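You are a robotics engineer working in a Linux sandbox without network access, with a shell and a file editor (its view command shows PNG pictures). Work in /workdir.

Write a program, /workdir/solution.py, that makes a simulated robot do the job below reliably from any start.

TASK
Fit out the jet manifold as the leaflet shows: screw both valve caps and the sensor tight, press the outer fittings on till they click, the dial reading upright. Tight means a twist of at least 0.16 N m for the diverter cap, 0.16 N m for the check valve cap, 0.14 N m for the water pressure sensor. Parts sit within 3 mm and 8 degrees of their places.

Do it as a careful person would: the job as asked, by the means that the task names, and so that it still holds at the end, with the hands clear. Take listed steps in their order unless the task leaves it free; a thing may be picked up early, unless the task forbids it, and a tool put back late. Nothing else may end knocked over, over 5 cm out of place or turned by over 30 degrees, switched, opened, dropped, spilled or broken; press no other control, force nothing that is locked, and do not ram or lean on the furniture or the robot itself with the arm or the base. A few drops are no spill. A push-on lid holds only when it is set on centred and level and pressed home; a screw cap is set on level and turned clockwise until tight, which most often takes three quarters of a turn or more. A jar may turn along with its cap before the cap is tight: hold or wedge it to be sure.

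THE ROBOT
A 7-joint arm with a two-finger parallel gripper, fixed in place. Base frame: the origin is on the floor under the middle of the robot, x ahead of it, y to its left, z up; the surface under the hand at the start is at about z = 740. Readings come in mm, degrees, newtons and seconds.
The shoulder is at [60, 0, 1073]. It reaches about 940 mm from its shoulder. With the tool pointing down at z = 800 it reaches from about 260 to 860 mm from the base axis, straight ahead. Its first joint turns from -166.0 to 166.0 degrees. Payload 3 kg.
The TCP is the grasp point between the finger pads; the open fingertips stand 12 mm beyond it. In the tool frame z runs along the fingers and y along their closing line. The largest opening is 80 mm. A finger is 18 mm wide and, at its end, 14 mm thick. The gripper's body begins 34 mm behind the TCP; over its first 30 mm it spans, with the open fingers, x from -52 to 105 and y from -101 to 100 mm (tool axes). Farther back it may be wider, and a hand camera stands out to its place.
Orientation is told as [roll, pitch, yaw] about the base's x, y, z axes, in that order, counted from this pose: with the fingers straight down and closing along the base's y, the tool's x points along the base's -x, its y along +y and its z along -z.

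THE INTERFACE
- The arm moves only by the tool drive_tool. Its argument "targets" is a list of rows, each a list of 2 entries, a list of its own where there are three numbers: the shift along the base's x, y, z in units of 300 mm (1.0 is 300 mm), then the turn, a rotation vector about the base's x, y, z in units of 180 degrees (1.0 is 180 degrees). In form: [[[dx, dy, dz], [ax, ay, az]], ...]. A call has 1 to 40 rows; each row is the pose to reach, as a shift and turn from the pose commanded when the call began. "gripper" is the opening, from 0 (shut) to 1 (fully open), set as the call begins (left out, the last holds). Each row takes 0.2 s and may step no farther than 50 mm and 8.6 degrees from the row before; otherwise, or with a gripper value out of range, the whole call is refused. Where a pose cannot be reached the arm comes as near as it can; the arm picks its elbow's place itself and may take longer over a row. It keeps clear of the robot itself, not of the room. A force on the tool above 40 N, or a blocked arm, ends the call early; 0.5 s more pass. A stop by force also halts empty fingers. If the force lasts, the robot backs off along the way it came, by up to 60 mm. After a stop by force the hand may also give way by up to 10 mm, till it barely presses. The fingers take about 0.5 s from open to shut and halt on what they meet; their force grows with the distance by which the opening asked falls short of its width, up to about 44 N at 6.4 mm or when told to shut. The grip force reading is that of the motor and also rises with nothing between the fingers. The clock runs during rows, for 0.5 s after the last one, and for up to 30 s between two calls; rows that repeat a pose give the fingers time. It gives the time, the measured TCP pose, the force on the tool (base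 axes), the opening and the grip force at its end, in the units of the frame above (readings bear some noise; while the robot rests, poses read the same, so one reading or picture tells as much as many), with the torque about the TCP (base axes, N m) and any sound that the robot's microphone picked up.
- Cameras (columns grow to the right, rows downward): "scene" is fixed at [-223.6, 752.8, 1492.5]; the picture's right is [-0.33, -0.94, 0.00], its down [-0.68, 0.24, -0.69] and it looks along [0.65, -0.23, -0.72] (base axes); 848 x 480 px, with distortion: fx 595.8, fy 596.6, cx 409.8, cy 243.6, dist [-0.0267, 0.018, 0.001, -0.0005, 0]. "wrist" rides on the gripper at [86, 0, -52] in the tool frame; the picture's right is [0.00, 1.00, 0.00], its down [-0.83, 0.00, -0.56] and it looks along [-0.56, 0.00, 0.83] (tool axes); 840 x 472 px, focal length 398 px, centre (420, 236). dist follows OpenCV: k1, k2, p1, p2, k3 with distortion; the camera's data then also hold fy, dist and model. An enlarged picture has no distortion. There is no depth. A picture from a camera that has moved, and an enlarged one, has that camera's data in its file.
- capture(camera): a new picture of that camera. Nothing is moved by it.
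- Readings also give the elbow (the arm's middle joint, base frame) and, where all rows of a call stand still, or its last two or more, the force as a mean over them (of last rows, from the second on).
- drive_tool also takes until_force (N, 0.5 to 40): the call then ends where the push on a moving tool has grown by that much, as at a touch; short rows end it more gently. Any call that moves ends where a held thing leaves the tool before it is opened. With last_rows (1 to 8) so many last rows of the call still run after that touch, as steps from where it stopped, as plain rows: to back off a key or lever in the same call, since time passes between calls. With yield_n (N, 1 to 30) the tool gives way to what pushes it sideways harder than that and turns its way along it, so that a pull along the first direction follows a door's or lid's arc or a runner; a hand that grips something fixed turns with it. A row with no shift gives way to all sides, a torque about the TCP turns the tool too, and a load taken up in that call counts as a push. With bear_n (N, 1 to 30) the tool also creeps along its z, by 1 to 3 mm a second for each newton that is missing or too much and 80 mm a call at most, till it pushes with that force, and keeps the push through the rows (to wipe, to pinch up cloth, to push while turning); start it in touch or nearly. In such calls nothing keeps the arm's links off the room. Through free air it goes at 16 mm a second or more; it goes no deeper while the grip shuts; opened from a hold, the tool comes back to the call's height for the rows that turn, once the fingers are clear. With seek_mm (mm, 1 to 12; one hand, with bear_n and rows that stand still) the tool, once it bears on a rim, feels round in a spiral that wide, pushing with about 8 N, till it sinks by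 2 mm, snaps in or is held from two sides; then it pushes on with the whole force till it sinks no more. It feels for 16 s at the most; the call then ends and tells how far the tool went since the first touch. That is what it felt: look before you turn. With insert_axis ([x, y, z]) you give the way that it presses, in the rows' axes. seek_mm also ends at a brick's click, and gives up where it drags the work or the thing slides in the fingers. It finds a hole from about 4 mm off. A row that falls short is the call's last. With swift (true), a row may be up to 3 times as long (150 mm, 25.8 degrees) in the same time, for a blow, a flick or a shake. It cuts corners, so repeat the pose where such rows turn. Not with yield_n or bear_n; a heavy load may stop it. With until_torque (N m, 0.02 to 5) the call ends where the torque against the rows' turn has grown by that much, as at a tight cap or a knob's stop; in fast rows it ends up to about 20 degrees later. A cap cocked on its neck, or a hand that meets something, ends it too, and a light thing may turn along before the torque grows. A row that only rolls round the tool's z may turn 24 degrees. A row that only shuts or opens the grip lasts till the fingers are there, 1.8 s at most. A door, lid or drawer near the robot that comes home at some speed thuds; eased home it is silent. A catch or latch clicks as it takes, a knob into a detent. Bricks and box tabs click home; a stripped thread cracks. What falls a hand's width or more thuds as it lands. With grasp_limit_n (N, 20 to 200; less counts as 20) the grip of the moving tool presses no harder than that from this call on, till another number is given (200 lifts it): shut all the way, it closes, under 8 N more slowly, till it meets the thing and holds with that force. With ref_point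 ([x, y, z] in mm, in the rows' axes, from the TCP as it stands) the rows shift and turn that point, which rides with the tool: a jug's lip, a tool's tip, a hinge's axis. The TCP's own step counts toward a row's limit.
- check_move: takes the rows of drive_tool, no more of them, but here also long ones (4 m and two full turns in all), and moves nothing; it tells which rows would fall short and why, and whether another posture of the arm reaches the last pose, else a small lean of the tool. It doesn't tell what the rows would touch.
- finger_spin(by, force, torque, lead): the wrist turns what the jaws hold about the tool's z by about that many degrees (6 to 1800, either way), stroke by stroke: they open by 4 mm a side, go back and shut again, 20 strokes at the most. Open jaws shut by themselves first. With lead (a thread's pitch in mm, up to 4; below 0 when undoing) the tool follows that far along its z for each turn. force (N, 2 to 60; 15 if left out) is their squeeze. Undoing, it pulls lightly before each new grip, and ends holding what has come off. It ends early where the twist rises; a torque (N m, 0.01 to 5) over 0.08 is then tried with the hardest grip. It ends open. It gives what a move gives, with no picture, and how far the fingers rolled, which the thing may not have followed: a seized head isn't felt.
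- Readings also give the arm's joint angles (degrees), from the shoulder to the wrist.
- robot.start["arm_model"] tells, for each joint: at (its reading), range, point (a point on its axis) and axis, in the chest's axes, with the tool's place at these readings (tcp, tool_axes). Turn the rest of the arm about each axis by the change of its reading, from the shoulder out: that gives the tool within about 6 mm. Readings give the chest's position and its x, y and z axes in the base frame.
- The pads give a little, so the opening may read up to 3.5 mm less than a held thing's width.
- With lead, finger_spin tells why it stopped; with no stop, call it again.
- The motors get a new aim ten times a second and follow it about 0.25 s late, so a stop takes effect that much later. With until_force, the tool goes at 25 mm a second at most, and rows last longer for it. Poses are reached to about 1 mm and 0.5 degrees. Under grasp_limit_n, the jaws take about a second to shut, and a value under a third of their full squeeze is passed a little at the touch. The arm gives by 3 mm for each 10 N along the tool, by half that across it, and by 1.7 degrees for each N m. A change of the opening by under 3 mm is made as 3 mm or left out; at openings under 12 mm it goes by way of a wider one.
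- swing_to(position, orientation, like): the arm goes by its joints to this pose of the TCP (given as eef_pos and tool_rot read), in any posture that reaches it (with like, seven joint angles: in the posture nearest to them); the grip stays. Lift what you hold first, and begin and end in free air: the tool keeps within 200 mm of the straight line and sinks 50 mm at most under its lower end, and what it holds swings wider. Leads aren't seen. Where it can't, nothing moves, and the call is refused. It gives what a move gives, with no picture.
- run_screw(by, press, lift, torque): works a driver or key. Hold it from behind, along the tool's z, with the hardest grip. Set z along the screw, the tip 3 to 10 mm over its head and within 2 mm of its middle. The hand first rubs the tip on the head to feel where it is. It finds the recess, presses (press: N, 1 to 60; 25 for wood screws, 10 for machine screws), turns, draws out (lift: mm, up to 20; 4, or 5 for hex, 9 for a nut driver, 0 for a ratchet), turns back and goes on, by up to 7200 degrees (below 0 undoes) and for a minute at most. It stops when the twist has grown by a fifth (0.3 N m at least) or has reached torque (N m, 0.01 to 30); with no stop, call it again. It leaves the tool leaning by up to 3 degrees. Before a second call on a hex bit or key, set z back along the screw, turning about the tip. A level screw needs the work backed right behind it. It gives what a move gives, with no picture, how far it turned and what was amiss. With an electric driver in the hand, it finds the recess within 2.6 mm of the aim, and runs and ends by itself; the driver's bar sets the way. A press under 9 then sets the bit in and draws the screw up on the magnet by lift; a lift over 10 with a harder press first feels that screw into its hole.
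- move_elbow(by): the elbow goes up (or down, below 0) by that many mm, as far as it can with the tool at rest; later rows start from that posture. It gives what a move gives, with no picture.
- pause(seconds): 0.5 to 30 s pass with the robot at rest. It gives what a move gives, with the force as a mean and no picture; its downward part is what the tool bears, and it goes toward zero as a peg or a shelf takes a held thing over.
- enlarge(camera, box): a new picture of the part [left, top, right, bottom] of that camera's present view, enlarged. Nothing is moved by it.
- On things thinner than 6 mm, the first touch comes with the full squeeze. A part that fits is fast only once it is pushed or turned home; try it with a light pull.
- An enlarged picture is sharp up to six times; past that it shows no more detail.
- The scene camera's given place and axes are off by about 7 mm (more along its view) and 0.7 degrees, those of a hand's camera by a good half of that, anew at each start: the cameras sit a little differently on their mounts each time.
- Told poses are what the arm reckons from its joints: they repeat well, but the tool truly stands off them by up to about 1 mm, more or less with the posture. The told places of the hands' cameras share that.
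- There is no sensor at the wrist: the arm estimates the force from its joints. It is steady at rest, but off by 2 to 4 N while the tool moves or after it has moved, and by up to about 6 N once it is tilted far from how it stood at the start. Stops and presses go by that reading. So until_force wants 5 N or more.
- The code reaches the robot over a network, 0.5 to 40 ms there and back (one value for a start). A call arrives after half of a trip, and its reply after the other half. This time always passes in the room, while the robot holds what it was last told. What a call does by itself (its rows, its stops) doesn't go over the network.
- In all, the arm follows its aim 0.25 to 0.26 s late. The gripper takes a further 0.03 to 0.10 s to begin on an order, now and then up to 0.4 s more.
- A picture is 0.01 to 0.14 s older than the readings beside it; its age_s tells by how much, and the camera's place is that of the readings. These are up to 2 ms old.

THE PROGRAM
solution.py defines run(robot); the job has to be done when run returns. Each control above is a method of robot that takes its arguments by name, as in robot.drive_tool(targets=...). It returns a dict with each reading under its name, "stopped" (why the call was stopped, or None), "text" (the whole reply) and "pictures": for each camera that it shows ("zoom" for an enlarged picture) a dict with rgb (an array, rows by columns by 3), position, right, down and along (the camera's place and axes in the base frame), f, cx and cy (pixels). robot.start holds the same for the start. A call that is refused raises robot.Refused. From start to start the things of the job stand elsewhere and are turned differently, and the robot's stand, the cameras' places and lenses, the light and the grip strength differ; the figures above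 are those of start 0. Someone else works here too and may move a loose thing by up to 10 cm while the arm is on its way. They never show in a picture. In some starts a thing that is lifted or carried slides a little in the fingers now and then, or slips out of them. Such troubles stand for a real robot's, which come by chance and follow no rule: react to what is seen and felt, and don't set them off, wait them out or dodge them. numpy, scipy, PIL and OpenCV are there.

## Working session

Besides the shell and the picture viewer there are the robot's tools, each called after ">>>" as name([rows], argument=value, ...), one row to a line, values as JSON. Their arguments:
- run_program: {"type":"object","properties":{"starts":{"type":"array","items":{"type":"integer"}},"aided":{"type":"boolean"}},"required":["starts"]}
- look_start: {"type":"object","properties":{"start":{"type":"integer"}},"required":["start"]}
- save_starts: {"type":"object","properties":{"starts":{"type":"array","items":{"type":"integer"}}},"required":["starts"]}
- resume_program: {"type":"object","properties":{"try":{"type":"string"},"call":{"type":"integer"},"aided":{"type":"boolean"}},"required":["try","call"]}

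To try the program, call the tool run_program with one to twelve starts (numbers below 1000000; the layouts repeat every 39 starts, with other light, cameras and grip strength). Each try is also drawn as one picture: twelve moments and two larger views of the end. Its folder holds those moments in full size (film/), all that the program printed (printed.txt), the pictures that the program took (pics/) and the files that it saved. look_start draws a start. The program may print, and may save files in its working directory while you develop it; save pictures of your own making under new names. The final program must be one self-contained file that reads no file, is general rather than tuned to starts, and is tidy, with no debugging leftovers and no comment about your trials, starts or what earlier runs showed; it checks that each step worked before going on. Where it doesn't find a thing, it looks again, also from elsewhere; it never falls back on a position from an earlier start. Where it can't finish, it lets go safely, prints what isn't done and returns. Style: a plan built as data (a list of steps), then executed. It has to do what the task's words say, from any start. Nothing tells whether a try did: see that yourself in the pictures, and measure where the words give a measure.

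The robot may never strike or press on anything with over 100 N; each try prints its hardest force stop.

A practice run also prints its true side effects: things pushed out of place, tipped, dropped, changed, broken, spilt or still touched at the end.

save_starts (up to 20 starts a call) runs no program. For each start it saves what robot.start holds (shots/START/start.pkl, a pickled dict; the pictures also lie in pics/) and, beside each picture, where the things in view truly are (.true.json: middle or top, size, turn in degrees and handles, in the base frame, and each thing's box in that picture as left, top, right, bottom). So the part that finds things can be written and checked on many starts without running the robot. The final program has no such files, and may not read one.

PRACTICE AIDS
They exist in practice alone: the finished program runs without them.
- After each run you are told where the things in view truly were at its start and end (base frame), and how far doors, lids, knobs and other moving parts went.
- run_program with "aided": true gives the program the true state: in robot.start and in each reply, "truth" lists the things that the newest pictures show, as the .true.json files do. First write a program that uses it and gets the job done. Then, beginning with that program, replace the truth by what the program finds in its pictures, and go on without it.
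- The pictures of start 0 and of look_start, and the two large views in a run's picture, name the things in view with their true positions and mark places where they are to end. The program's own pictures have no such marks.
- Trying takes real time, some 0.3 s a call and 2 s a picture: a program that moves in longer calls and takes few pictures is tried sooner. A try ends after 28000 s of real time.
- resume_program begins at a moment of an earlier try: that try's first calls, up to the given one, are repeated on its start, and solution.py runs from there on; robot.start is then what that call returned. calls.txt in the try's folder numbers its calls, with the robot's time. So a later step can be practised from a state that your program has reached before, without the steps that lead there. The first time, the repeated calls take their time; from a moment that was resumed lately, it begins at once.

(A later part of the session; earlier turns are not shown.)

View /workdir/tmp/a.png

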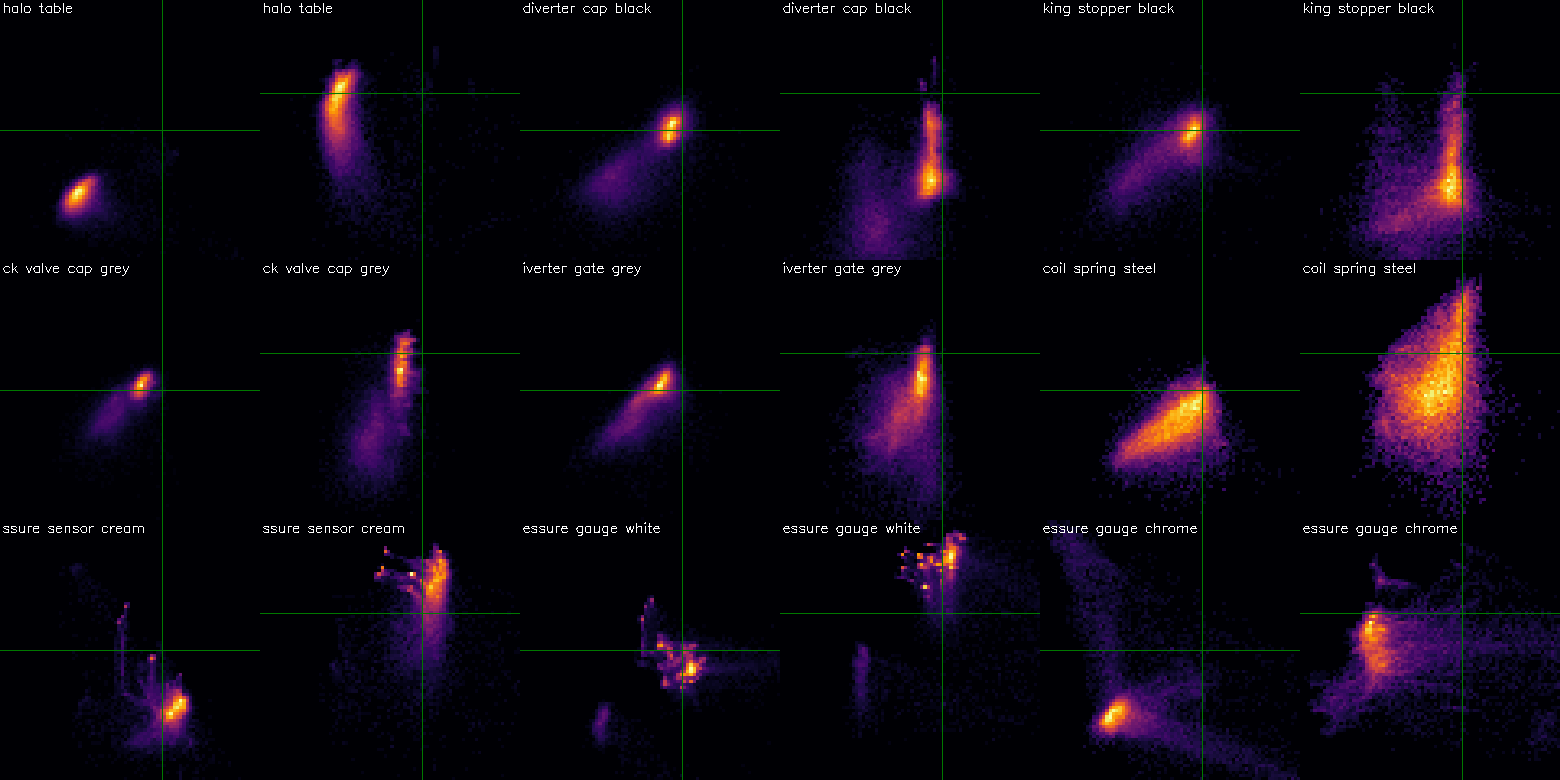

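```bash
cd /workdir && ls -la . src tmp dev | head -150
```

```text
.:
total 88
drwxr-xr-x 10 agent agent  4096 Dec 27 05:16 .
drwxr-xr-x 22 root  root   4096 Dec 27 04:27 ..
drwx------  3 agent agent  4096 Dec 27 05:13 .config
drwxr-xr-x  2 agent agent  4096 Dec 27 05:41 dev
drwxr-xr-x  2 agent agent  4096 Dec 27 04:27 pics
drwxr-xr-x 34 agent agent  4096 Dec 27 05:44 runs
drwxr-xr-x 42 agent agent  4096 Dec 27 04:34 shots
-rw-r--r--  1 agent agent 39991 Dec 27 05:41 solution.py
drwxr-xr-x  2 agent agent  4096 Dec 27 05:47 src
drwxr-xr-x  3 agent agent  4096 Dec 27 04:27 start0
drwxr-xr-x  2 agent agent  4096 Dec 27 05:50 tmp

dev:
total 44
drwxr-xr-x  2 agent agent 4096 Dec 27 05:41 .
drwxr-xr-x 10 agent agent 4096 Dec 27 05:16 ..
-rw-r--r--  1 agent agent 2074 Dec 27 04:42 base0.py
-rw-r--r--  1 agent agent 1425 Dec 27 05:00 e1.py
-rw-r--r--  1 agent agent 1891 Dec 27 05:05 e2.py
-rw-r--r--  1 agent agent 1162 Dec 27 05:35 e3.py
-rw-r--r--  1 agent agent 2544 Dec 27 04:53 exp_arm.py
-rw-r--r--  1 agent agent 3153 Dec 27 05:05 exp_m.py
-rw-r--r--  1 agent agent  577 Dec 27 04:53 head0.py
-rw-r--r--  1 agent agent 2546 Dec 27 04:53 kin.py
-rw-r--r--  1 agent agent 1030 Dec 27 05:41 s1.py

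src:
total 76
drwxr-xr-x  2 agent agent 4096 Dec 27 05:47 .
drwxr-xr-x 10 agent agent 4096 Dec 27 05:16 ..
-rw-r--r--  1 agent agent 2565 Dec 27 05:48 a_head.py
-rw-r--r--  1 agent agent 6807 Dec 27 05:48 b_things.py
-rw-r--r--  1 agent agent 7187 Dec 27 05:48 c_body.py
-rw-r--r--  1 agent agent 4614 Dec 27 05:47 d_picture.py
-rw-r--r--  1 agent agent 6665 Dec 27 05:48 e_planner.py
-rw-r--r--  1 agent agent 6277 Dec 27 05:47 f_locate.py
-rw-r--r--  1 agent agent 4395 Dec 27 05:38 g_arm.py
-rw-r--r--  1 agent agent 2646 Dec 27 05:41 h_eyes.py
-rw-r--r--  1 agent agent 9086 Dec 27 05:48 i_find.py

tmp:
total 83372
drwxr-xr-x  2 agent agent     4096 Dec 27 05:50 .
drwxr-xr-x 10 agent agent     4096 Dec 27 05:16 ..
-rw-r--r--  1 agent agent   623855 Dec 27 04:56 L00.png
-rw-r--r--  1 agent agent   485309 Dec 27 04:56 L01.png
-rw-r--r--  1 agent agent   483291 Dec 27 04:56 L02.png
-rw-r--r--  1 agent agent   487329 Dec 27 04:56 L03.png
-rw-r--r--  1 agent agent   499974 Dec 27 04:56 L04.png
-rw-r--r--  1 agent agent   482630 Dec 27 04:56 L05.png
-rw-r--r--  1 agent agent   524785 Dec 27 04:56 L06.png
-rw-r--r--  1 agent agent   612001 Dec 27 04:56 L07.png
-rw-r--r--  1 agent agent   628117 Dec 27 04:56 L08.png
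-rw-r--r--  1 agent agent   686420 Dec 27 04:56 L09.png
-rw-r--r--  1 agent agent   613804 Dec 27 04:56 L10.png
-rw-r--r--  1 agent agent   657513 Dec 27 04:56 L11.png
-rw-r--r--  1 agent agent   638319 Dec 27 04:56 L12.png
-rw-r--r--  1 agent agent   633355 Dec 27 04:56 L13.png
-rw-r--r--  1 agent agent   681898 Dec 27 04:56 L14.png
-rw-r--r--  1 agent agent   463757 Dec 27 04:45 L15.png
-rw-r--r--  1 agent agent   583760 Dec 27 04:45 L16.png
-rw-r--r--  1 agent agent   471771 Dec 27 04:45 L17.png
-rw-r--r--  1 agent agent   494669 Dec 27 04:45 L18.png
-rw-r--r--  1 agent agent   464675 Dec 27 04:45 L19.png
-rw-r--r--  1 agent agent   578669 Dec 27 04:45 L20.png
-rw-r--r--  1 agent agent   477876 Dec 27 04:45 L21.png
-rw-r--r--  1 agent agent   500475 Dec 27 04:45 L22.png
-rw-r--r--  1 agent agent   452042 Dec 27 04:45 L23.png
-rw-r--r--  1 agent agent   580028 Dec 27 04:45 L24.png
-rw-r--r--  1 agent agent   470138 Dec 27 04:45 L25.png
-rw-r--r--  1 agent agent   500807 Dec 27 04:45 L26.png
-rw-r--r--  1 agent agent   447629 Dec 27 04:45 L27.png
-rw-r--r--  1 agent agent   603998 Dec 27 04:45 L28.png
-rw-r--r--  1 agent agent   467973 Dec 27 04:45 L29.png
-rw-r--r--  1 agent agent   486729 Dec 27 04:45 L30.png
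-rw-r--r--  1 agent agent   478708 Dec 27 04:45 L31.png
-rw-r--r--  1 agent agent   368131 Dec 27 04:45 L32.png
-rw-r--r--  1 agent agent   397801 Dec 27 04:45 L33.png
-rw-r--r--  1 agent agent   402090 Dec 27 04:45 L34.png
-rw-r--r--  1 agent agent   389129 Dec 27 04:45 L35.png
-rw-r--r--  1 agent agent   376941 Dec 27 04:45 L36.png
-rw-r--r--  1 agent agent   408431 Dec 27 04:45 L37.png
-rw-r--r--  1 agent agent   444869 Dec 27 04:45 L38.png
-rw-r--r--  1 agent agent   450365 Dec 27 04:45 L39.png
-rw-r--r--  1 agent agent   371566 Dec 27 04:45 L40.png
-rw-r--r--  1 agent agent   377127 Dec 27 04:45 L41.png
-rw-r--r--  1 agent agent   360899 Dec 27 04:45 L42.png
-rw-r--r--  1 agent agent   394639 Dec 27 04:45 L43.png
-rw-r--r--  1 agent agent   402457 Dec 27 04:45 L44.png
-rw-r--r--  1 agent agent   407556 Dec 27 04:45 L45.png
-rw-r--r--  1 agent agent   437523 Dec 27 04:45 L46.png
-rw-r--r--  1 agent agent   395567 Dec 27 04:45 L47.png
-rw-r--r--  1 agent agent   385626 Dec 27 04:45 L48.png
-rw-r--r--  1 agent agent   394944 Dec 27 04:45 L49.png
-rw-r--r--  1 agent agent   383638 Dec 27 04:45 L50.png
-rw-r--r--  1 agent agent   400189 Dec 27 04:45 L51.png
-rw-r--r--  1 agent agent   401139 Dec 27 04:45 L52.png
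-rw-r--r--  1 agent agent   389884 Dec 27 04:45 L53.png
-rw-r--r--  1 agent agent   407299 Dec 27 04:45 L54.png
-rw-r--r--  1 agent agent   358839 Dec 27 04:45 L55.png
-rw-r--r--  1 agent agent   367960 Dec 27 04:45 L56.png
-rw-r--r--  1 agent agent   365687 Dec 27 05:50 a.png
-rw-r--r--  1 agent agent  5184106 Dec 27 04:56 b.png
-rw-r--r--  1 agent agent      511 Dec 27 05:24 c1.py
-rw-r--r--  1 agent agent      369 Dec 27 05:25 c2.py
-rw-r--r--  1 agent agent      528 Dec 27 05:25 c3.py
-rw-r--r--  1 agent agent     1044 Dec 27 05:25 c4.py
-rw-r--r--  1 agent agent      440 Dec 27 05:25 cal7.pkl
-rw-r--r--  1 agent agent      956 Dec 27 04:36 cam.py
-rw-r--r--  1 agent agent 31056901 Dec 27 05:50 col.pkl
-rw-r--r--  1 agent agent      752 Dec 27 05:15 col0.py
-rw-r--r--  1 agent agent     2534 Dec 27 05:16 col1.py
-rw-r--r--  1 agent agent     1544 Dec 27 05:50 col2.py
-rw-r--r--  1 agent agent     1308 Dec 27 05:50 col3.py
-rw-r--r--  1 agent agent      842 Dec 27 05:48 d1.py
-rw-r--r--  1 agent agent     2247 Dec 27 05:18 f1.py
-rw-r--r--  1 agent agent      314 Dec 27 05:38 f2.py
-rw-r--r--  1 agent agent     2744 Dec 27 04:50 findm.py
-rw-r--r--  1 agent agent     2575 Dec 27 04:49 geo.py
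-rw-r--r--  1 agent agent     2604 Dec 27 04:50 geo2.py
-rw-r--r--  1 agent agent     3011 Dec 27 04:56 geo3.py
-rw-r--r--  1 agent agent      906 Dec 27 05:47 leaf.pkl
-rw-r--r--  1 agent agent  6112771 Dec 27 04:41 leaf.png
-rw-r--r--  1 agent agent     2571 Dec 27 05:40 lib.py
-rw-r--r--  1 agent agent  3632555 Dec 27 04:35 m0.png
-rw-r--r--  1 agent agent  3905748 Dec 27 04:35 m1.png
-rw-r--r--  1 agent agent  3839179 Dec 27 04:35 m2.png
-rw-r--r--  1 agent agent  3866146 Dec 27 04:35 m3.png
-rwxr-xr-x  1 agent agent      160 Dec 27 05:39 mk.sh
-rw-r--r--  1 agent agent      611 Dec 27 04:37 mont.py
-rw-r--r--  1 agent agent     2013 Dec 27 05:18 mpose.pkl
-rw-r--r--  1 agent agent     1275 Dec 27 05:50 o1.txt
-rw-r--r--  1 agent agent     1304 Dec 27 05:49 o2.txt
-rw-r--r--  1 agent agent     1001 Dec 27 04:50 ortho.py
-rw-r--r--  1 agent agent     1262 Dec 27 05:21 p1.py
-rw-r--r--  1 agent agent      579 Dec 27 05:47 q.py
-rw-r--r--  1 agent agent     1260 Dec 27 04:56 rect.py
-rw-r--r--  1 agent agent     1063 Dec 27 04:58 t.py
-rw-r--r--  1 agent agent     3484 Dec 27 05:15 top.txt
-rw-r--r--  1 agent agent      400 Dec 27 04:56 x14.npy
-rw-r--r--  1 agent agent      400 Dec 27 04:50 x5.npy
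```

```bash
cd /workdir && cat src/a_head.py src/b_things.py
```

```text
"""Fit out the jet manifold.

The manifold is found in the pictures and gives the frame that all else is told in: origin on
the table under the diverter valve, x along the pipe, y towards the leaflet, z up; mm and
degrees. Poses are 4 x 4 matrices. A part's own frame has its foot at the origin and z along
its axis. PLAN lists the steps; Fitter carries them out.
"""
import math
from collections import namedtuple
from dataclasses import dataclass
from functools import cached_property

import cv2
import numpy as np
from scipy.optimize import least_squares
from scipy.spatial.transform import Rotation

cv2.setNumThreads(1)


# ---------------------------------------------------------------- geometry

X, Y, Z = np.eye(3)
DOWN = np.diag([-1., 1., -1.])


def unit(v):
    return v / np.linalg.norm(v, axis=-1, keepdims=True)


def wrap(angle, period=360):
    return (angle + period / 2) % period - period / 2


def turn(vector):
    return Rotation.from_rotvec(vector, degrees=True).as_matrix()


def turn_of(rot):
    return Rotation.from_matrix(rot).as_rotvec(degrees=True)


def about(axis, angles):
    return turn(np.multiply.outer(np.asarray(angles, float), axis))


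def pose(place=(0, 0, 0), rot=np.eye(3)):
    """One pose, or an array of them where place or rot are arrays."""
    place = np.asarray(place, float)
    out = np.zeros(np.broadcast_shapes(place.shape[:-1], rot.shape[:-2]) + (4, 4))
    out[..., :3, :3], out[..., :3, 3], out[..., 3, 3] = rot, place, 1
    return out


def inverse(frame):
    return np.linalg.inv(frame)


def carry(frame, points):
    """Points (n, 3) of a frame, or of each of many frames, told in the outer frame."""
    return np.asarray(points) @ frame[..., :3, :3].swapaxes(-1, -2) + frame[..., None, :3, 3]


def raised(frame, by):
    return pose(np.multiply.outer(np.asarray(by, float), Z)) @ frame


def gap(one, other):
    """How far two poses lie apart, a degree counting as a millimetre."""
    return max(np.linalg.norm((one - other)[:3, 3]),
               np.linalg.norm(turn_of(one[:3, :3] @ other[:3, :3].T)))


def grid(*axes):
    return np.stack(np.meshgrid(*axes, indexing="ij"), -1).reshape(-1, len(axes)).astype(float)


def circle(radius, height, count=24):
    angles = np.linspace(0, 2 * np.pi, count, endpoint=False)
    return np.c_[radius * np.cos(angles), radius * np.sin(angles), np.full(count, height)]


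def lean_of(frame):
    return np.degrees(np.arccos(np.clip(frame[..., 2, 2], -1, 1)))


def heading_of(vector):
    return np.degrees(np.arctan2(vector[..., 1], vector[..., 0]))


# ---------------------------------------------------------------- the things

Solid = namedtuple("Solid", "corners colour")


def drum(low, high, radius, colour, top=None, sides=24):
    return Solid(np.vstack([circle(radius, low, sides), circle(top or radius, high, sides)]),
                 colour)


def block(xs, ys, zs, colour):
    return Solid(grid(xs, ys, zs), colour)


def moved(solids, frame):
    return [Solid(carry(frame, s.corners), s.colour) for s in solids]


def post(x, y, *drums):
    return moved(drums, pose([x, y, 0]))


@dataclass(frozen=True, eq=False)
class Kind:
    name: str
    solids: tuple
    grips: tuple            # (height, radius) where the pads may hold it, the usual one first
    rests: tuple            # leans at which it rests on a level top, the usual one first
    folds: int = 0          # how often its outline repeats round its axis; 0 where it is round

    @cached_property
    def corners(self):
        return np.vstack([s.corners for s in self.solids])

    @cached_property
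    def skin(self):
        """Points all over its sides."""
        rings = [np.split(s.corners, 2) for s in self.solids]
        return np.vstack([ring for low, high in rings
                          for ring in np.linspace(low, high, int((high - low)[0, 2]) // 2 + 2)])

    @cached_property
    def length(self):
        return self.corners[:, 2].max()

    @cached_property
    def reach(self):
        return np.linalg.norm(self.corners - Z * self.length / 2, axis=1).max()

    @cached_property
    def levels(self):
        return np.array([s.corners[:, 2].mean() for s in self.solids])


GATE = Kind("diverter gate", (
    drum(0, 40, 20.5, "grey"), drum(40, 65, 5, "grey"), drum(65, 77, 4, "grey")),
    ((60.5, 5), (30, 20.5)), (0, 90), 2)
GLAND = Kind("stem gland", (
    drum(0, 3, 20, "yellow"), drum(3, 6, 20.3, "black"), drum(6, 9, 20, "yellow"),
    drum(9, 22, 9, "yellow")), ((17.5, 9),), (0, 125))
DIVERTER_CAP = Kind("diverter cap", (drum(0, 16, 30, "black"),), ((10, 30),), (0,))
HANDWHEEL = Kind("valve handwheel", (
    drum(0, 12.5, 10, "sky"), drum(12.5, 22, 18, "sky"), drum(22, 24, 18, "sky", 16)),
    ((16, 19),), (0, 180, 55), 8)
POPPET = Kind("check valve poppet", (
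    drum(0, 2, 14.5, "black"), drum(2, 6, 14.5, "green"), drum(6, 46, 6, "green")),
    ((40, 6),), (0, 102))
SPRING = Kind("coil spring", (drum(0, 38, 10.3, "steel"),), ((32, 10.3),), (0, 90))
CHECK_CAP = Kind("check valve cap", (drum(0, 26, 24, "grey"), drum(26, 30, 24, "grey", 20)),
                 ((20, 24),), (0, 90, 180))
BARB = Kind("hose barb", (
    drum(0, 5.5, 9.5, "orange"), drum(5.5, 8, 9.6, "black"), drum(8, 13, 9.5, "orange"),
    drum(13, 21.5, 13.5, "orange", sides=6), drum(21.5, 27.5, 7.3, "orange"),
    drum(27.5, 52, 8.1, "orange")), ((37, 8.6),), (96, 0), 6)
STOPPER = Kind("blanking stopper", (
    drum(0, 13, 9.5, "black"), drum(13, 21, 13.5, "black", sides=6), drum(21, 36, 11, "black")),
    ((33, 11),), (90, 0), 6)
GAUGE = Kind("pressure gauge", (
    drum(0, 14, 5.5, "brass"), drum(14, 22, 8, "brass"), drum(22, 39, 21, "chrome"),
    drum(39, 40, 19.5, "white")), ((34, 21),), (0, 90, 55, 180), 1)
SENSOR = Kind("water pressure sensor", (
    drum(0, 10, 5.4, "brass"), drum(10, 17, 8.5, "brass"), drum(17, 42, 15, "cream"),
    drum(42, 50, 9, None)), ((31, 15),), (90,))
DRAIN_CAP = Kind("drain cap", (drum(0, 17, 9.5, "red"), drum(17, 19, 9.5, "red", 7.5)),
                 ((11, 9.5),), (0, 90, 180))

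ALONG_X = pose([0, 0, 38], about(Y, 90))
PORTS = (108, 142, 176, 210)
GAUGE_SOCKET, SENSOR_SOCKET, NIPPLE = (125, 52), (159, -50), (210, -50)
PLATE = block((-53, 229), (-71, 71), (0, 8), "navy")
PIPE = (
    *moved([drum(-50, -39, 25, "grey"), drum(-39, -20, 24, "white"), drum(20, 50, 24, "white"),
            *(drum(x, x + 37.5, 24, "white") for x in np.arange(81, 200, 37.5))], ALONG_X),
    *post(0, 0, drum(8, 72, 26, "white")), *post(64, 0, drum(8, 72, 20, "white")),
    *(s for x in PORTS for s in post(x, 0, drum(58, 72, 14, "white"))))
MANIFOLD = (
    *PIPE, *post(*GAUGE_SOCKET, drum(8, 46, 11, "white"), drum(46, 60, 11, "brass")),
    *post(*SENSOR_SOCKET, drum(8, 46, 11, "white"), drum(46, 56, 11, "brass")),
    *post(*NIPPLE, drum(8, 46, 11, "white"), drum(46, 60, 5.3, "brass")),
    *(block((x - 8, x + 8), (y * .4, y), (28, 45), "white")
      for x, y in (GAUGE_SOCKET, SENSOR_SOCKET, NIPPLE)))
TABLE = block((-190, 990), (-413, 375), (0, 0), "table")
LABEL = block((42, 133), (-69, -59), (8, 8.5), "white")
STAND = block((96, 221), (98, 146), (0, 17), "wood")


def leaflet(x, y, heading=0, width=425):
    """A leaflet that leans back from its foot, whose middle is at x, y."""
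    return moved([block((-width / 2, width / 2), (z * .68, 230), (0, z + 6), None)
                  for z in range(0, 272, 6)], pose([x, y, 0], about(Z, heading)))


FURNITURE = (
    block((-500, -211), (-264, 450), (0, 161), None),       # the bench
    block((-500, -340), (-80, 240), (0, 400), None),        # its grinder
    block((-500, 700), (375, 450), (0, 900), None),         # the wall
    *leaflet(690, 160, 0, 500),                             # the next job's leaflet
    block((453, 583), (-52, 85), (0, 50), None),            # the next job's jig and parts
    *post(435, 14, drum(0, 42, 20, None)),
    *(s for x, y in grid((480, 556), (-20, 45)) for s in post(x, y, drum(0, 132, 6, None))),
    *post(433.5, -120, drum(0, 64, 13, None)), *post(494, -130, drum(0, 23, 16, None)),
    block((525, 700), (-200, 170), (0, 40), None))

# A step: the part, its place (x, y, height of its foot when home), the height of its foot where
# it starts to go in, how it is made fast, its turn in the leaflet and the twist that it needs.
Step = namedtuple("Step", "kind place entry how spin twist", defaults=(0, 0))
PLAN = (
    Step(GATE, (0, 0, 20), 72, "set"),
    Step(GLAND, (0, 0, 60), 97, "set"),
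    Step(DIVERTER_CAP, (0, 0, 60), 97, "screw", twist=.16),
    Step(HANDWHEEL, (0, 0, 84), 97, "press"),
    Step(POPPET, (64, 0, 38), 72, "set"),
    Step(SPRING, (64, 0, 44), 84, "set"),
    Step(CHECK_CAP, (64, 0, 60), 84, "screw", twist=.16),
    Step(BARB, (PORTS[0], 0, 58), 72, "press", 90),
    Step(BARB, (PORTS[1], 0, 58), 72, "press", 90),
    Step(STOPPER, (PORTS[2], 0, 58), 72, "press", 90),
    Step(BARB, (PORTS[3], 0, 58), 72, "press", 90),
    Step(GAUGE, (*GAUGE_SOCKET, 46), 60, "press"),
    Step(SENSOR, (*SENSOR_SOCKET, 46), 56, "screw", twist=.14),
    Step(DRAIN_CAP, (*NIPPLE, 46), 60, "press"))


@dataclass(eq=False)
class Part:
    kind: Kind
    pose: np.ndarray
    fitted: bool = False

    @property
    def solids(self):
        return moved(self.kind.solids, self.pose)

    @property
    def middle(self):
        return self.pose[:3, 3] + self.pose[:3, 2] * self.kind.length / 2
```

```bash
cd /workdir && cat src/c_body.py src/d_picture.py src/e_planner.py
```

```text
# ---------------------------------------------------------------- the robot's body and the room

PAD = 6         # how far beyond the TCP the pads take a part
TIP = 12        # and how far the fingertips reach


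def shell(xs, ys, zs, spacing=8):
    """Points on the faces of a box."""
    points = grid(*(np.linspace(a, b, math.ceil((b - a) / spacing) + 1) for a, b in (xs, ys, zs)))
    return points[((points == points.min(0)) | (points == points.max(0))).any(1)]


FINGER = np.array([(x, y, z) for z in (TIP, 6, 0, -6, -12, -17, -23, -34) for x in (-9, 0, 9)
                   for y in np.linspace(0, np.interp(-z, (6, 23), (14, 26)), 4)])
PALM = np.vstack([
    shell((-19, 19), (-101, 101), (-50, -34), 10), shell((-28, 28), (-101, 101), (-100, -62), 19),
    shell((-52, -28), (-17, 17), (-82, -44), 12),
    shell((63, 93), (-14, 14), (-65, -35), 10), shell((93, 105), (-14, 14), (-75, -48), 14),
    circle(48, -105), circle(70, -120, 32)])
BALL = np.vstack([[-Z], circle(.5, -.87, 8), circle(.87, -.5, 12), circle(1, 0, 12)])


def fingers(opening):
    finger = FINGER + Y * opening / 2
    return np.vstack([finger, finger * [1, -1, 1]])


class Kinematics:
    """The arm's joints as a product of turns, for many postures at once; in the base frame."""

    def __init__(self, start):
        model = start["arm_model"]
        chest = pose(start["chest position"], np.array(start["chest axes"], float).T)
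        self.home = np.array(model["at"], float)
        self.low, self.high = np.array(model["range"], float).T
        self.points = carry(chest, model["point"])
        self.axes = unit(np.array(model["axis"]) @ chest[:3, :3].T)
        self.tool = chest @ pose(model["tcp"], turn(turn_of(np.array(model["tool_axes"]).T)))

    def forward(self, joints):
        """Points on the joints, their axes and the tool's pose for postures (n, 7)."""
        link, points, axes = pose(np.zeros((len(joints), 3))), [], []
        for point, axis, angles in zip(self.points, self.axes, (joints - self.home).T):
            points.append(link[:, :3, :3] @ point + link[:, :3, 3])
            axes.append(link[:, :3, :3] @ axis)
            rot = about(axis, angles)
            link = link @ pose(point - rot @ point, rot)
        return np.stack(points, 1), np.stack(axes, 1), link @ self.tool

    def inverse(self, tools, seed=None):
        """Elbow-up postures for tool poses (n, 4, 4), and which of the poses they reach."""
        joints = np.tile([0., 30, 0, 110, 0, 45, 0], (len(tools), 1))
        joints[:, 0] = heading_of(tools[:, :3, 3] - self.points[0])
        joints[:, 6] = wrap(joints[:, 0] - heading_of(tools[:, :3, 1]) + 135) - 45
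        if seed is not None:
            joints[:] = seed
        spare = np.array([6, 6, 6, 14, 6, 8, 6])
        for k in range(40):
            points, axes, now = self.forward(joints)
            miss = np.hstack([(tools - now)[:, :3, 3] / 300, np.radians(turn_of(
                tools[:, :3, :3] @ now[:, :3, :3].swapaxes(1, 2)))])
            slope = np.concatenate([np.cross(axes, now[:, None, :3, 3] - points) / 300, axes], 2)
            solve = slope @ np.linalg.inv(slope.swapaxes(1, 2) @ slope + 1e-3 * np.eye(6))
            wish = np.radians(joints) * [0, 0, -.5, 0, -.25, 0, 0] * (k < 30)
            left = miss - np.einsum("nji,nj->ni", slope, wish)
            step = np.degrees(wish + np.einsum("nji,ni->nj", solve, left))
            step /= np.maximum(1, abs(step).max(1, keepdims=True) / 15)
            joints = np.clip(joints + step, self.low + spare, self.high - spare)
        return joints, np.linalg.norm(miss, axis=1) < 2e-3

    def links(self, joints):
        """Points on the undersides of wrist and forearm."""
        points, _, tool = self.forward(joints)
        elbow, wrist = points[:, 3], points[:, 4]
        balls = [(tool[:, :3, 3] - tool[:, :3, 2] * 200, 62), (wrist, 75),
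                 *((wrist + (elbow - wrist) * share, 65) for share in (.25, .5, .75))]
        return np.concatenate([centre[:, None] + BALL * radius for centre, radius in balls], 1)


class Heights:
    """How high all that stands in the room reaches, on a millimetre grid, with growing margins."""

    MARGINS = (1.5, 3, 6, 10, 16)
    CORNER, SIZE = np.array([-480, -560]), np.array([1160, 1000])

    def __init__(self, solids):
        slices = []
        for solid in (*MANIFOLD, *FURNITURE, *solids):
            heights = solid.corners[:, 2]
            levels = np.unique(heights.round(1))
            levels = levels[np.linspace(0, len(levels) - 1, 5).round().astype(int)]
            slices += [(top, solid.corners[heights >= low - .1, :2])
                       for low, top in zip(levels, levels[1:]) if top > low]
        slices.sort(key=lambda s: s[0])
        outlines = [cv2.convexHull(np.int32((s[1] - self.CORNER) * 16)) for s in slices]
        self.maps = np.full((len(self.MARGINS), *self.SIZE[::-1]), 15, np.int16)
        for tenths, margin in zip(self.maps, self.MARGINS):
            low, high = np.int32(PLATE.corners[[0, -1], :2] - self.CORNER + [[-margin], [margin]])
            tenths[low[1]:high[1] + 1, low[0]:high[0] + 1] = 95
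            for (top, _), outline in zip(slices, outlines):
                height = int((top + margin) * 10)
                cv2.fillConvexPoly(tenths, outline, height, cv2.LINE_8, 4)
                cv2.polylines(tenths, [outline], True, height, int(2 * margin - 1), cv2.LINE_8, 4)

    def room(self, points):
        """The widest margin that each set of points (n, m, 3) keeps; 0 where it has none."""
        cells = np.clip(np.rint(points[..., :2] - self.CORNER), 0, self.SIZE - 1).astype(np.int32)
        cells, tenths = cells[..., 1] * self.SIZE[0] + cells[..., 0], points[..., 2] * 10
        room, clear = np.zeros(len(points)), np.arange(len(points))
        for heights, margin in zip(self.maps, self.MARGINS):
            clear = clear[(tenths[clear] >= heights.ravel()[cells[clear]]).all(1)]
            room[clear] = margin
        return room

    def risk(self, tools, opening):
        """What it costs to put the hand at these poses; infinite where it would touch."""
        levels = (0, *self.MARGINS)
        risk = np.concatenate([
            np.interp(self.room(carry(some, fingers(opening))), levels, (1e3, 3, 1.2, .4, .1, 0))
            + np.interp(self.room(carry(some, PALM)), levels, (1e3, 1e3, 4, 1.5, .5, 0))
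            for some in np.array_split(tools, len(tools) // 300 + 1)])
        return np.where(risk < 1e3, risk, np.inf)


def rested(kind, frame):
    """A part's pose, raised or lowered till it touches the table, the plate or the stand."""
    points = carry(frame, kind.skin)
    floors = np.zeros(len(points))
    for top in (PLATE, STAND):
        low, high = top.corners[[0, -1]]
        floors[((points > low + 2) & (points < high - 2))[:, :2].all(1)] = high[2]
    return raised(frame, (floors - points[:, 2]).max())


def resting(kind, x, y, heading, lean):
    """The pose of a part that rests with its middle over x, y and its top towards heading."""
    rot = about(Z, heading) @ about(Y, lean) @ about(Z, 90)
    return rested(kind, pose([x, y, 0] - rot[:, 2] * kind.length / 2, rot))
# ---------------------------------------------------------------- pictures

# A colour: its hue (red less green, blue less green) and log brightness beside the table's,
# then how far these spread along the hue, across it, and in brightness.
COLOURS = {
    "table": (-.053, -.040, -.15, .010, .009, .40),
    "navy": (-.075, .065, -.55, .015, .011, .30),
    "wood": (.120, -.110, -.30, .025, .012, .35),
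    "white": (.000, -.016, .25, .010, .009, .25),
    "cream": (.008, -.034, .20, .009, .008, .25),
    "grey": (-.015, .001, -.38, .010, .008, .22),
    "steel": (-.012, -.016, -.25, .012, .010, .45),
    "chrome": (-.040, -.030, -.35, .035, .030, .35),
    "black": (-.014, -.005, -1.05, .016, .011, .22),
    "brass": (.065, -.190, -.40, .045, .022, .45),
    "yellow": (.042, -.325, -.20, .040, .012, .35),
    "orange": (.190, -.215, -.15, .045, .020, .35),
    "red": (.370, .022, -.35, .060, .015, .35),
    "green": (-.265, -.170, -.45, .045, .012, .30),
    "sky": (-.162, .098, -.15, .020, .012, .25),
}


def likeness(shades, colour):
    """From 0 to 1, how well shades (..., 3) go with a colour."""
    red, blue, light, along, across, spread = COLOURS[colour]
    c, s = unit(np.array([red, blue]))
    weights = np.array([[c / along, -s / across, 0], [s / along, c / across, 0],
                        [0, 0, 1 / spread]], np.float32)
    off = (shades - np.float32([red, blue, light])) @ weights
    return 1 / (1 + np.square(np.square(np.einsum("...i,...i", off, off) / 9)))


def table_colour(rgb):
    """The table's colour in a picture, or None where too little of the table shows."""
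    pixels = cv2.blur(rgb, (3, 3)).reshape(-1, 3)[::7] + 1.
    hue = np.log(pixels[:, ::2] / pixels[:, 1:2])
    green = ((hue.sum(1) < -.14) & (hue < [-.04, .02]).all(1) & (hue > [-.45, -.35]).all(1)
             & (pixels[:, 1] > 50))
    if green.any():
        green &= (abs(hue - np.median(hue[green], 0)) < .05).all(1)
    return np.median(pixels[green], 0) if green.mean() > .03 else None


class Picture:
    """A picture without distortion, its colours told against the table's."""

    def __init__(self, data, table):
        self.told = pose(data["position"], np.stack([data["right"], data["down"], data["along"]], 1))
        self.focal, self.centre = data["f"], np.array([data["cx"], data["cy"]]) - .5
        rgb = data["rgb"]
        if "dist" in data:
            lens = np.array([[self.focal, 0, self.centre[0]], [0, self.focal, self.centre[1]], Z])
            real = lens.copy()
            real[1, 1] = data["fy"]
            rgb = cv2.undistort(rgb, real, np.array(data["dist"]), None, lens)
        self.size = np.array(rgb.shape[1::-1])
        self.table = table_colour(rgb)
        if self.table is None:
            self.table = table
        rgb = cv2.GaussianBlur(np.float32(rgb * ([.84, 1, .88] / self.table)), (0, 0), .6)
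        total = rgb.sum(2) + .3
        self.shades = np.dstack([(rgb[..., 0] - rgb[..., 1]) / total,
                                 (rgb[..., 2] - rgb[..., 1]) / total, np.log(total / 3)])
        self.camera = self.told
        self.open = np.ones(rgb.shape[:2], np.uint8)     # where the hand is not in the way

    def project(self, points, camera=None):
        camera = self.camera if camera is None else camera
        local = (points - camera[:3, 3]) @ camera[:3, :3]
        return self.centre + self.focal * local[..., :2] / np.maximum(local[..., 2:], 10)

    def outline(self, corners):
        """Pixels that span a convex thing, as far as it lies before the camera."""
        depths = (corners - self.camera[:3, 3]) @ self.camera[:3, 2:3] - 11
        seen = depths[:, 0] > 0
        near, far = corners[seen, None], corners[~seen]
        cuts = near + (far - near) * depths[seen, None] / (depths[seen, None] - depths[~seen])
        return self.project(np.vstack([corners[seen], cuts.reshape(-1, 3)]))

    def distance(self, points):
        return np.linalg.norm(points - self.camera[:3, 3], axis=-1)

    def shows(self, pixels):
        cells = np.int32(np.clip(pixels + .5, 0, self.size - 1))
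        inside = ((pixels >= 0) & (pixels <= self.size - 1)).all(-1)
        return inside & (self.open[cells[..., 1], cells[..., 0]] > 0)

    def sample(self, pixels):
        """Shades at pixels (n, m, 2)."""
        return cv2.remap(self.shades, np.float32(pixels), None, cv2.INTER_LINEAR,
                         borderMode=cv2.BORDER_REPLICATE)


def fill(canvas, pixels, value):
    if len(pixels):
        hull = cv2.convexHull(np.int32(pixels * 16 + .5))
        cv2.fillConvexPoly(canvas, hull, value, cv2.LINE_8, 4)


# ---------------------------------------------------------------- choosing how to hold and move

# A hold: the tool's pose, the part's width there, the opening to come with, and its cost.
Holds = namedtuple("Holds", "tool width opening cost")
Move = namedtuple("Move", "pick width opening pick_joints goal place place_joints cost")
LOOK_BACK = 70      # how far the hand stands back along its fingers for a close look


def side_holds(part, height, radius):
    """Tool poses that close across a part's axis, all round it and at all slants."""
    level = heading_of(np.cross(Z, part.pose[:3, 2]) @ part.pose[:3, :3]) - 90
    angles = grid(np.arange(0, 360, 10) + (level if lean_of(part.pose) > 20 else 0),
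                  np.arange(-180, 180, 6))
    rots = about(Z, angles[:, 0]) @ about(Y, angles[:, 1]) @ DOWN
    return part.pose @ pose(Z * height - rots[:, :, 2] * PAD, rots), 2 * radius


def end_holds(part):
    """Tool poses that close on the two ends of a lying part."""
    rots = about(Z, np.arange(0, 360, 8)) @ about(X, 90)
    rots = np.concatenate([rots, rots @ about(Z, 180)])
    return (part.pose @ pose(Z * part.kind.length / 2 - rots[:, :, 2] * PAD, rots),
            part.kind.length)


def holds_on(part, heights, any_hold):
    """The holds that the room allows; with any_hold, also those only fit to shift the part."""
    families = [(*side_holds(part, *grip), 1.5 * k) for k, grip in enumerate(part.kind.grips)]
    if any_hold and lean_of(part.pose) > 60 and part.kind.length < 60:
        families.append((*end_holds(part), 3))
    points = carry(part.pose, part.kind.skin)
    floor, found = points[:, 2].min(), []
    for tools, width, extra in families:
        tools = tools[tools[:, 2, 2] < -math.cos(math.radians(51))]
        for slack, price in ((8, 0), (4, 1)):
            opening = min(width + 2 * slack, 80)
            tool = tools.copy()
            up = unit(Z - tool[:, :3, 1] * tool[:, 2:3, 1])
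            lift = np.maximum(floor + 2.2 - carry(tool, fingers(opening))[..., 2].min(1), 0)
            tool[:, :3, 3] += up * (lift / up[:, 2])[:, None]
            x, y, z = np.moveaxis(carry(inverse(tool), points), 2, 0)
            between = (abs(x) < 9) & (z < TIP)
            fits = ((lift < 5.5) & ((abs(y) * between).max(1) < width / 2 + 1)
                    & ~((z < -31) & (x > -55)).any(1))
            tool, lift = tool[fits], lift[fits]
            cost = (extra + price + lift / 5 + ((180 - lean_of(tool)) / 35) ** 2
                    + (tool[:, 2, 1] * 4) ** 2 + heights.risk(tool, opening))
            for back in (20, 45, LOOK_BACK):
                cost += heights.risk(tool @ pose(-Z * back), opening) / 10
            keep = np.isfinite(cost)
            found.append((tool[keep], np.full(keep.sum(), width), np.full(keep.sum(), opening),
                          cost[keep]))
    return Holds(*map(np.concatenate, zip(*found)))


class Planner:
    def __init__(self, arm):
        self.arm, self.kinematics = arm, arm.kinematics

    def postures(self, tools, heights, seed=None):
        """Postures for these tool poses, and what they cost; infinite where there is none."""
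        joints, reached = self.kinematics.inverse(self.arm.frame @ tools, seed)
        links = carry(inverse(self.arm.frame), self.kinematics.links(joints))
        spare = np.minimum(joints - self.kinematics.low, self.kinematics.high - joints)
        cost = (np.maximum(1 - spare / 25, 0).sum(1) + np.maximum(1 - joints[:, 5] / 15, 0) / 2
                + np.maximum(1 - joints[:, 3] / 50, 0) * 3)
        return joints, np.where(reached & (heights.room(links) >= 10), cost, np.inf)

    def strokes(self, tools, aways, heights):
        """Postures at aways, from which the arm can go straight to tools; and their cost."""
        joints, cost = self.postures(tools, heights)
        away_joints, away_cost = self.postures(aways, heights, joints)
        smooth = abs(away_joints - joints).max(1) < 45
        return away_joints, np.where(smooth, (cost + away_cost) / 2, np.inf)

    def picks(self, part, heights, any_hold, hand=None):
        """The best holds that the arm can reach, of each slant some; and their postures."""
        holds = holds_on(part, heights, any_hold)
        if hand is not None:
            apart = turn_of(holds.tool[:, :3, :3] @ hand[:3, :3].T)
            holds.cost[:] += np.minimum(np.linalg.norm(apart, axis=1) / 10, 1.5)
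        order = np.argsort(holds.cost)
        slant = np.rint(holds.tool[order, :3, 0] @ part.pose[:3, 2] * 9) + holds.width[order] * 50
        rank = np.array([(slant[:k] == value).sum() for k, value in enumerate(slant)])
        holds = Holds(*(column[order[rank < 24][:400]] for column in holds))
        if not len(holds.cost):
            return holds, None
        joints, cost = self.strokes(holds.tool, holds.tool @ pose(-Z * LOOK_BACK), heights)
        holds.cost[:] += cost
        keep = np.isfinite(cost)
        return Holds(*(column[keep] for column in holds)), joints[keep]

    def places(self, grasps, widths, costs, goals, prices, rise, heights):
        """The cheapest pair of a grasp (the tool in the part's frame) and a goal, or None."""
        which, goal = grid(range(len(grasps)), range(len(goals))).astype(int).T
        tools = goals[goal] @ grasps[which]
        cost = costs[which] + prices[goal] + ((180 - lean_of(tools)) / 35) ** 2
        keep = np.flatnonzero(lean_of(tools) > 112)
        keep = keep[np.argsort(cost[keep])[:2500]]
        for width in np.unique(widths):
            some = keep[widths[which[keep]] == width]
            cost[some] += heights.risk(tools[some], width + 7)
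        keep = keep[np.argsort(cost[keep])[:250]]
        keep = keep[np.isfinite(cost[keep])]
        if not len(keep):
            return None
        joints, effort = self.strokes(tools[keep], raised(tools[keep], rise), heights)
        best = np.argmin(cost[keep] + effort)
        total, k = cost[keep[best]] + effort[best], keep[best]
        return (which[k], goals[goal[k]], tools[k], joints[best], total) if total < 1e3 else None

    def move(self, part, goals, prices, rise, heights, any_hold=False, hand=None):
        """The cheapest way to take a part and bring it to one of the goals, or None."""
        holds, joints = self.picks(part, heights, any_hold, hand)
        found = len(holds.cost) and self.places(inverse(part.pose) @ holds.tool, holds.width,
                                                holds.cost, goals, prices, rise, heights)
        if not found:
            return None
        k, *rest = found
        return Move(holds.tool[k], holds.width[k], holds.opening[k], joints[k], *rest)
```

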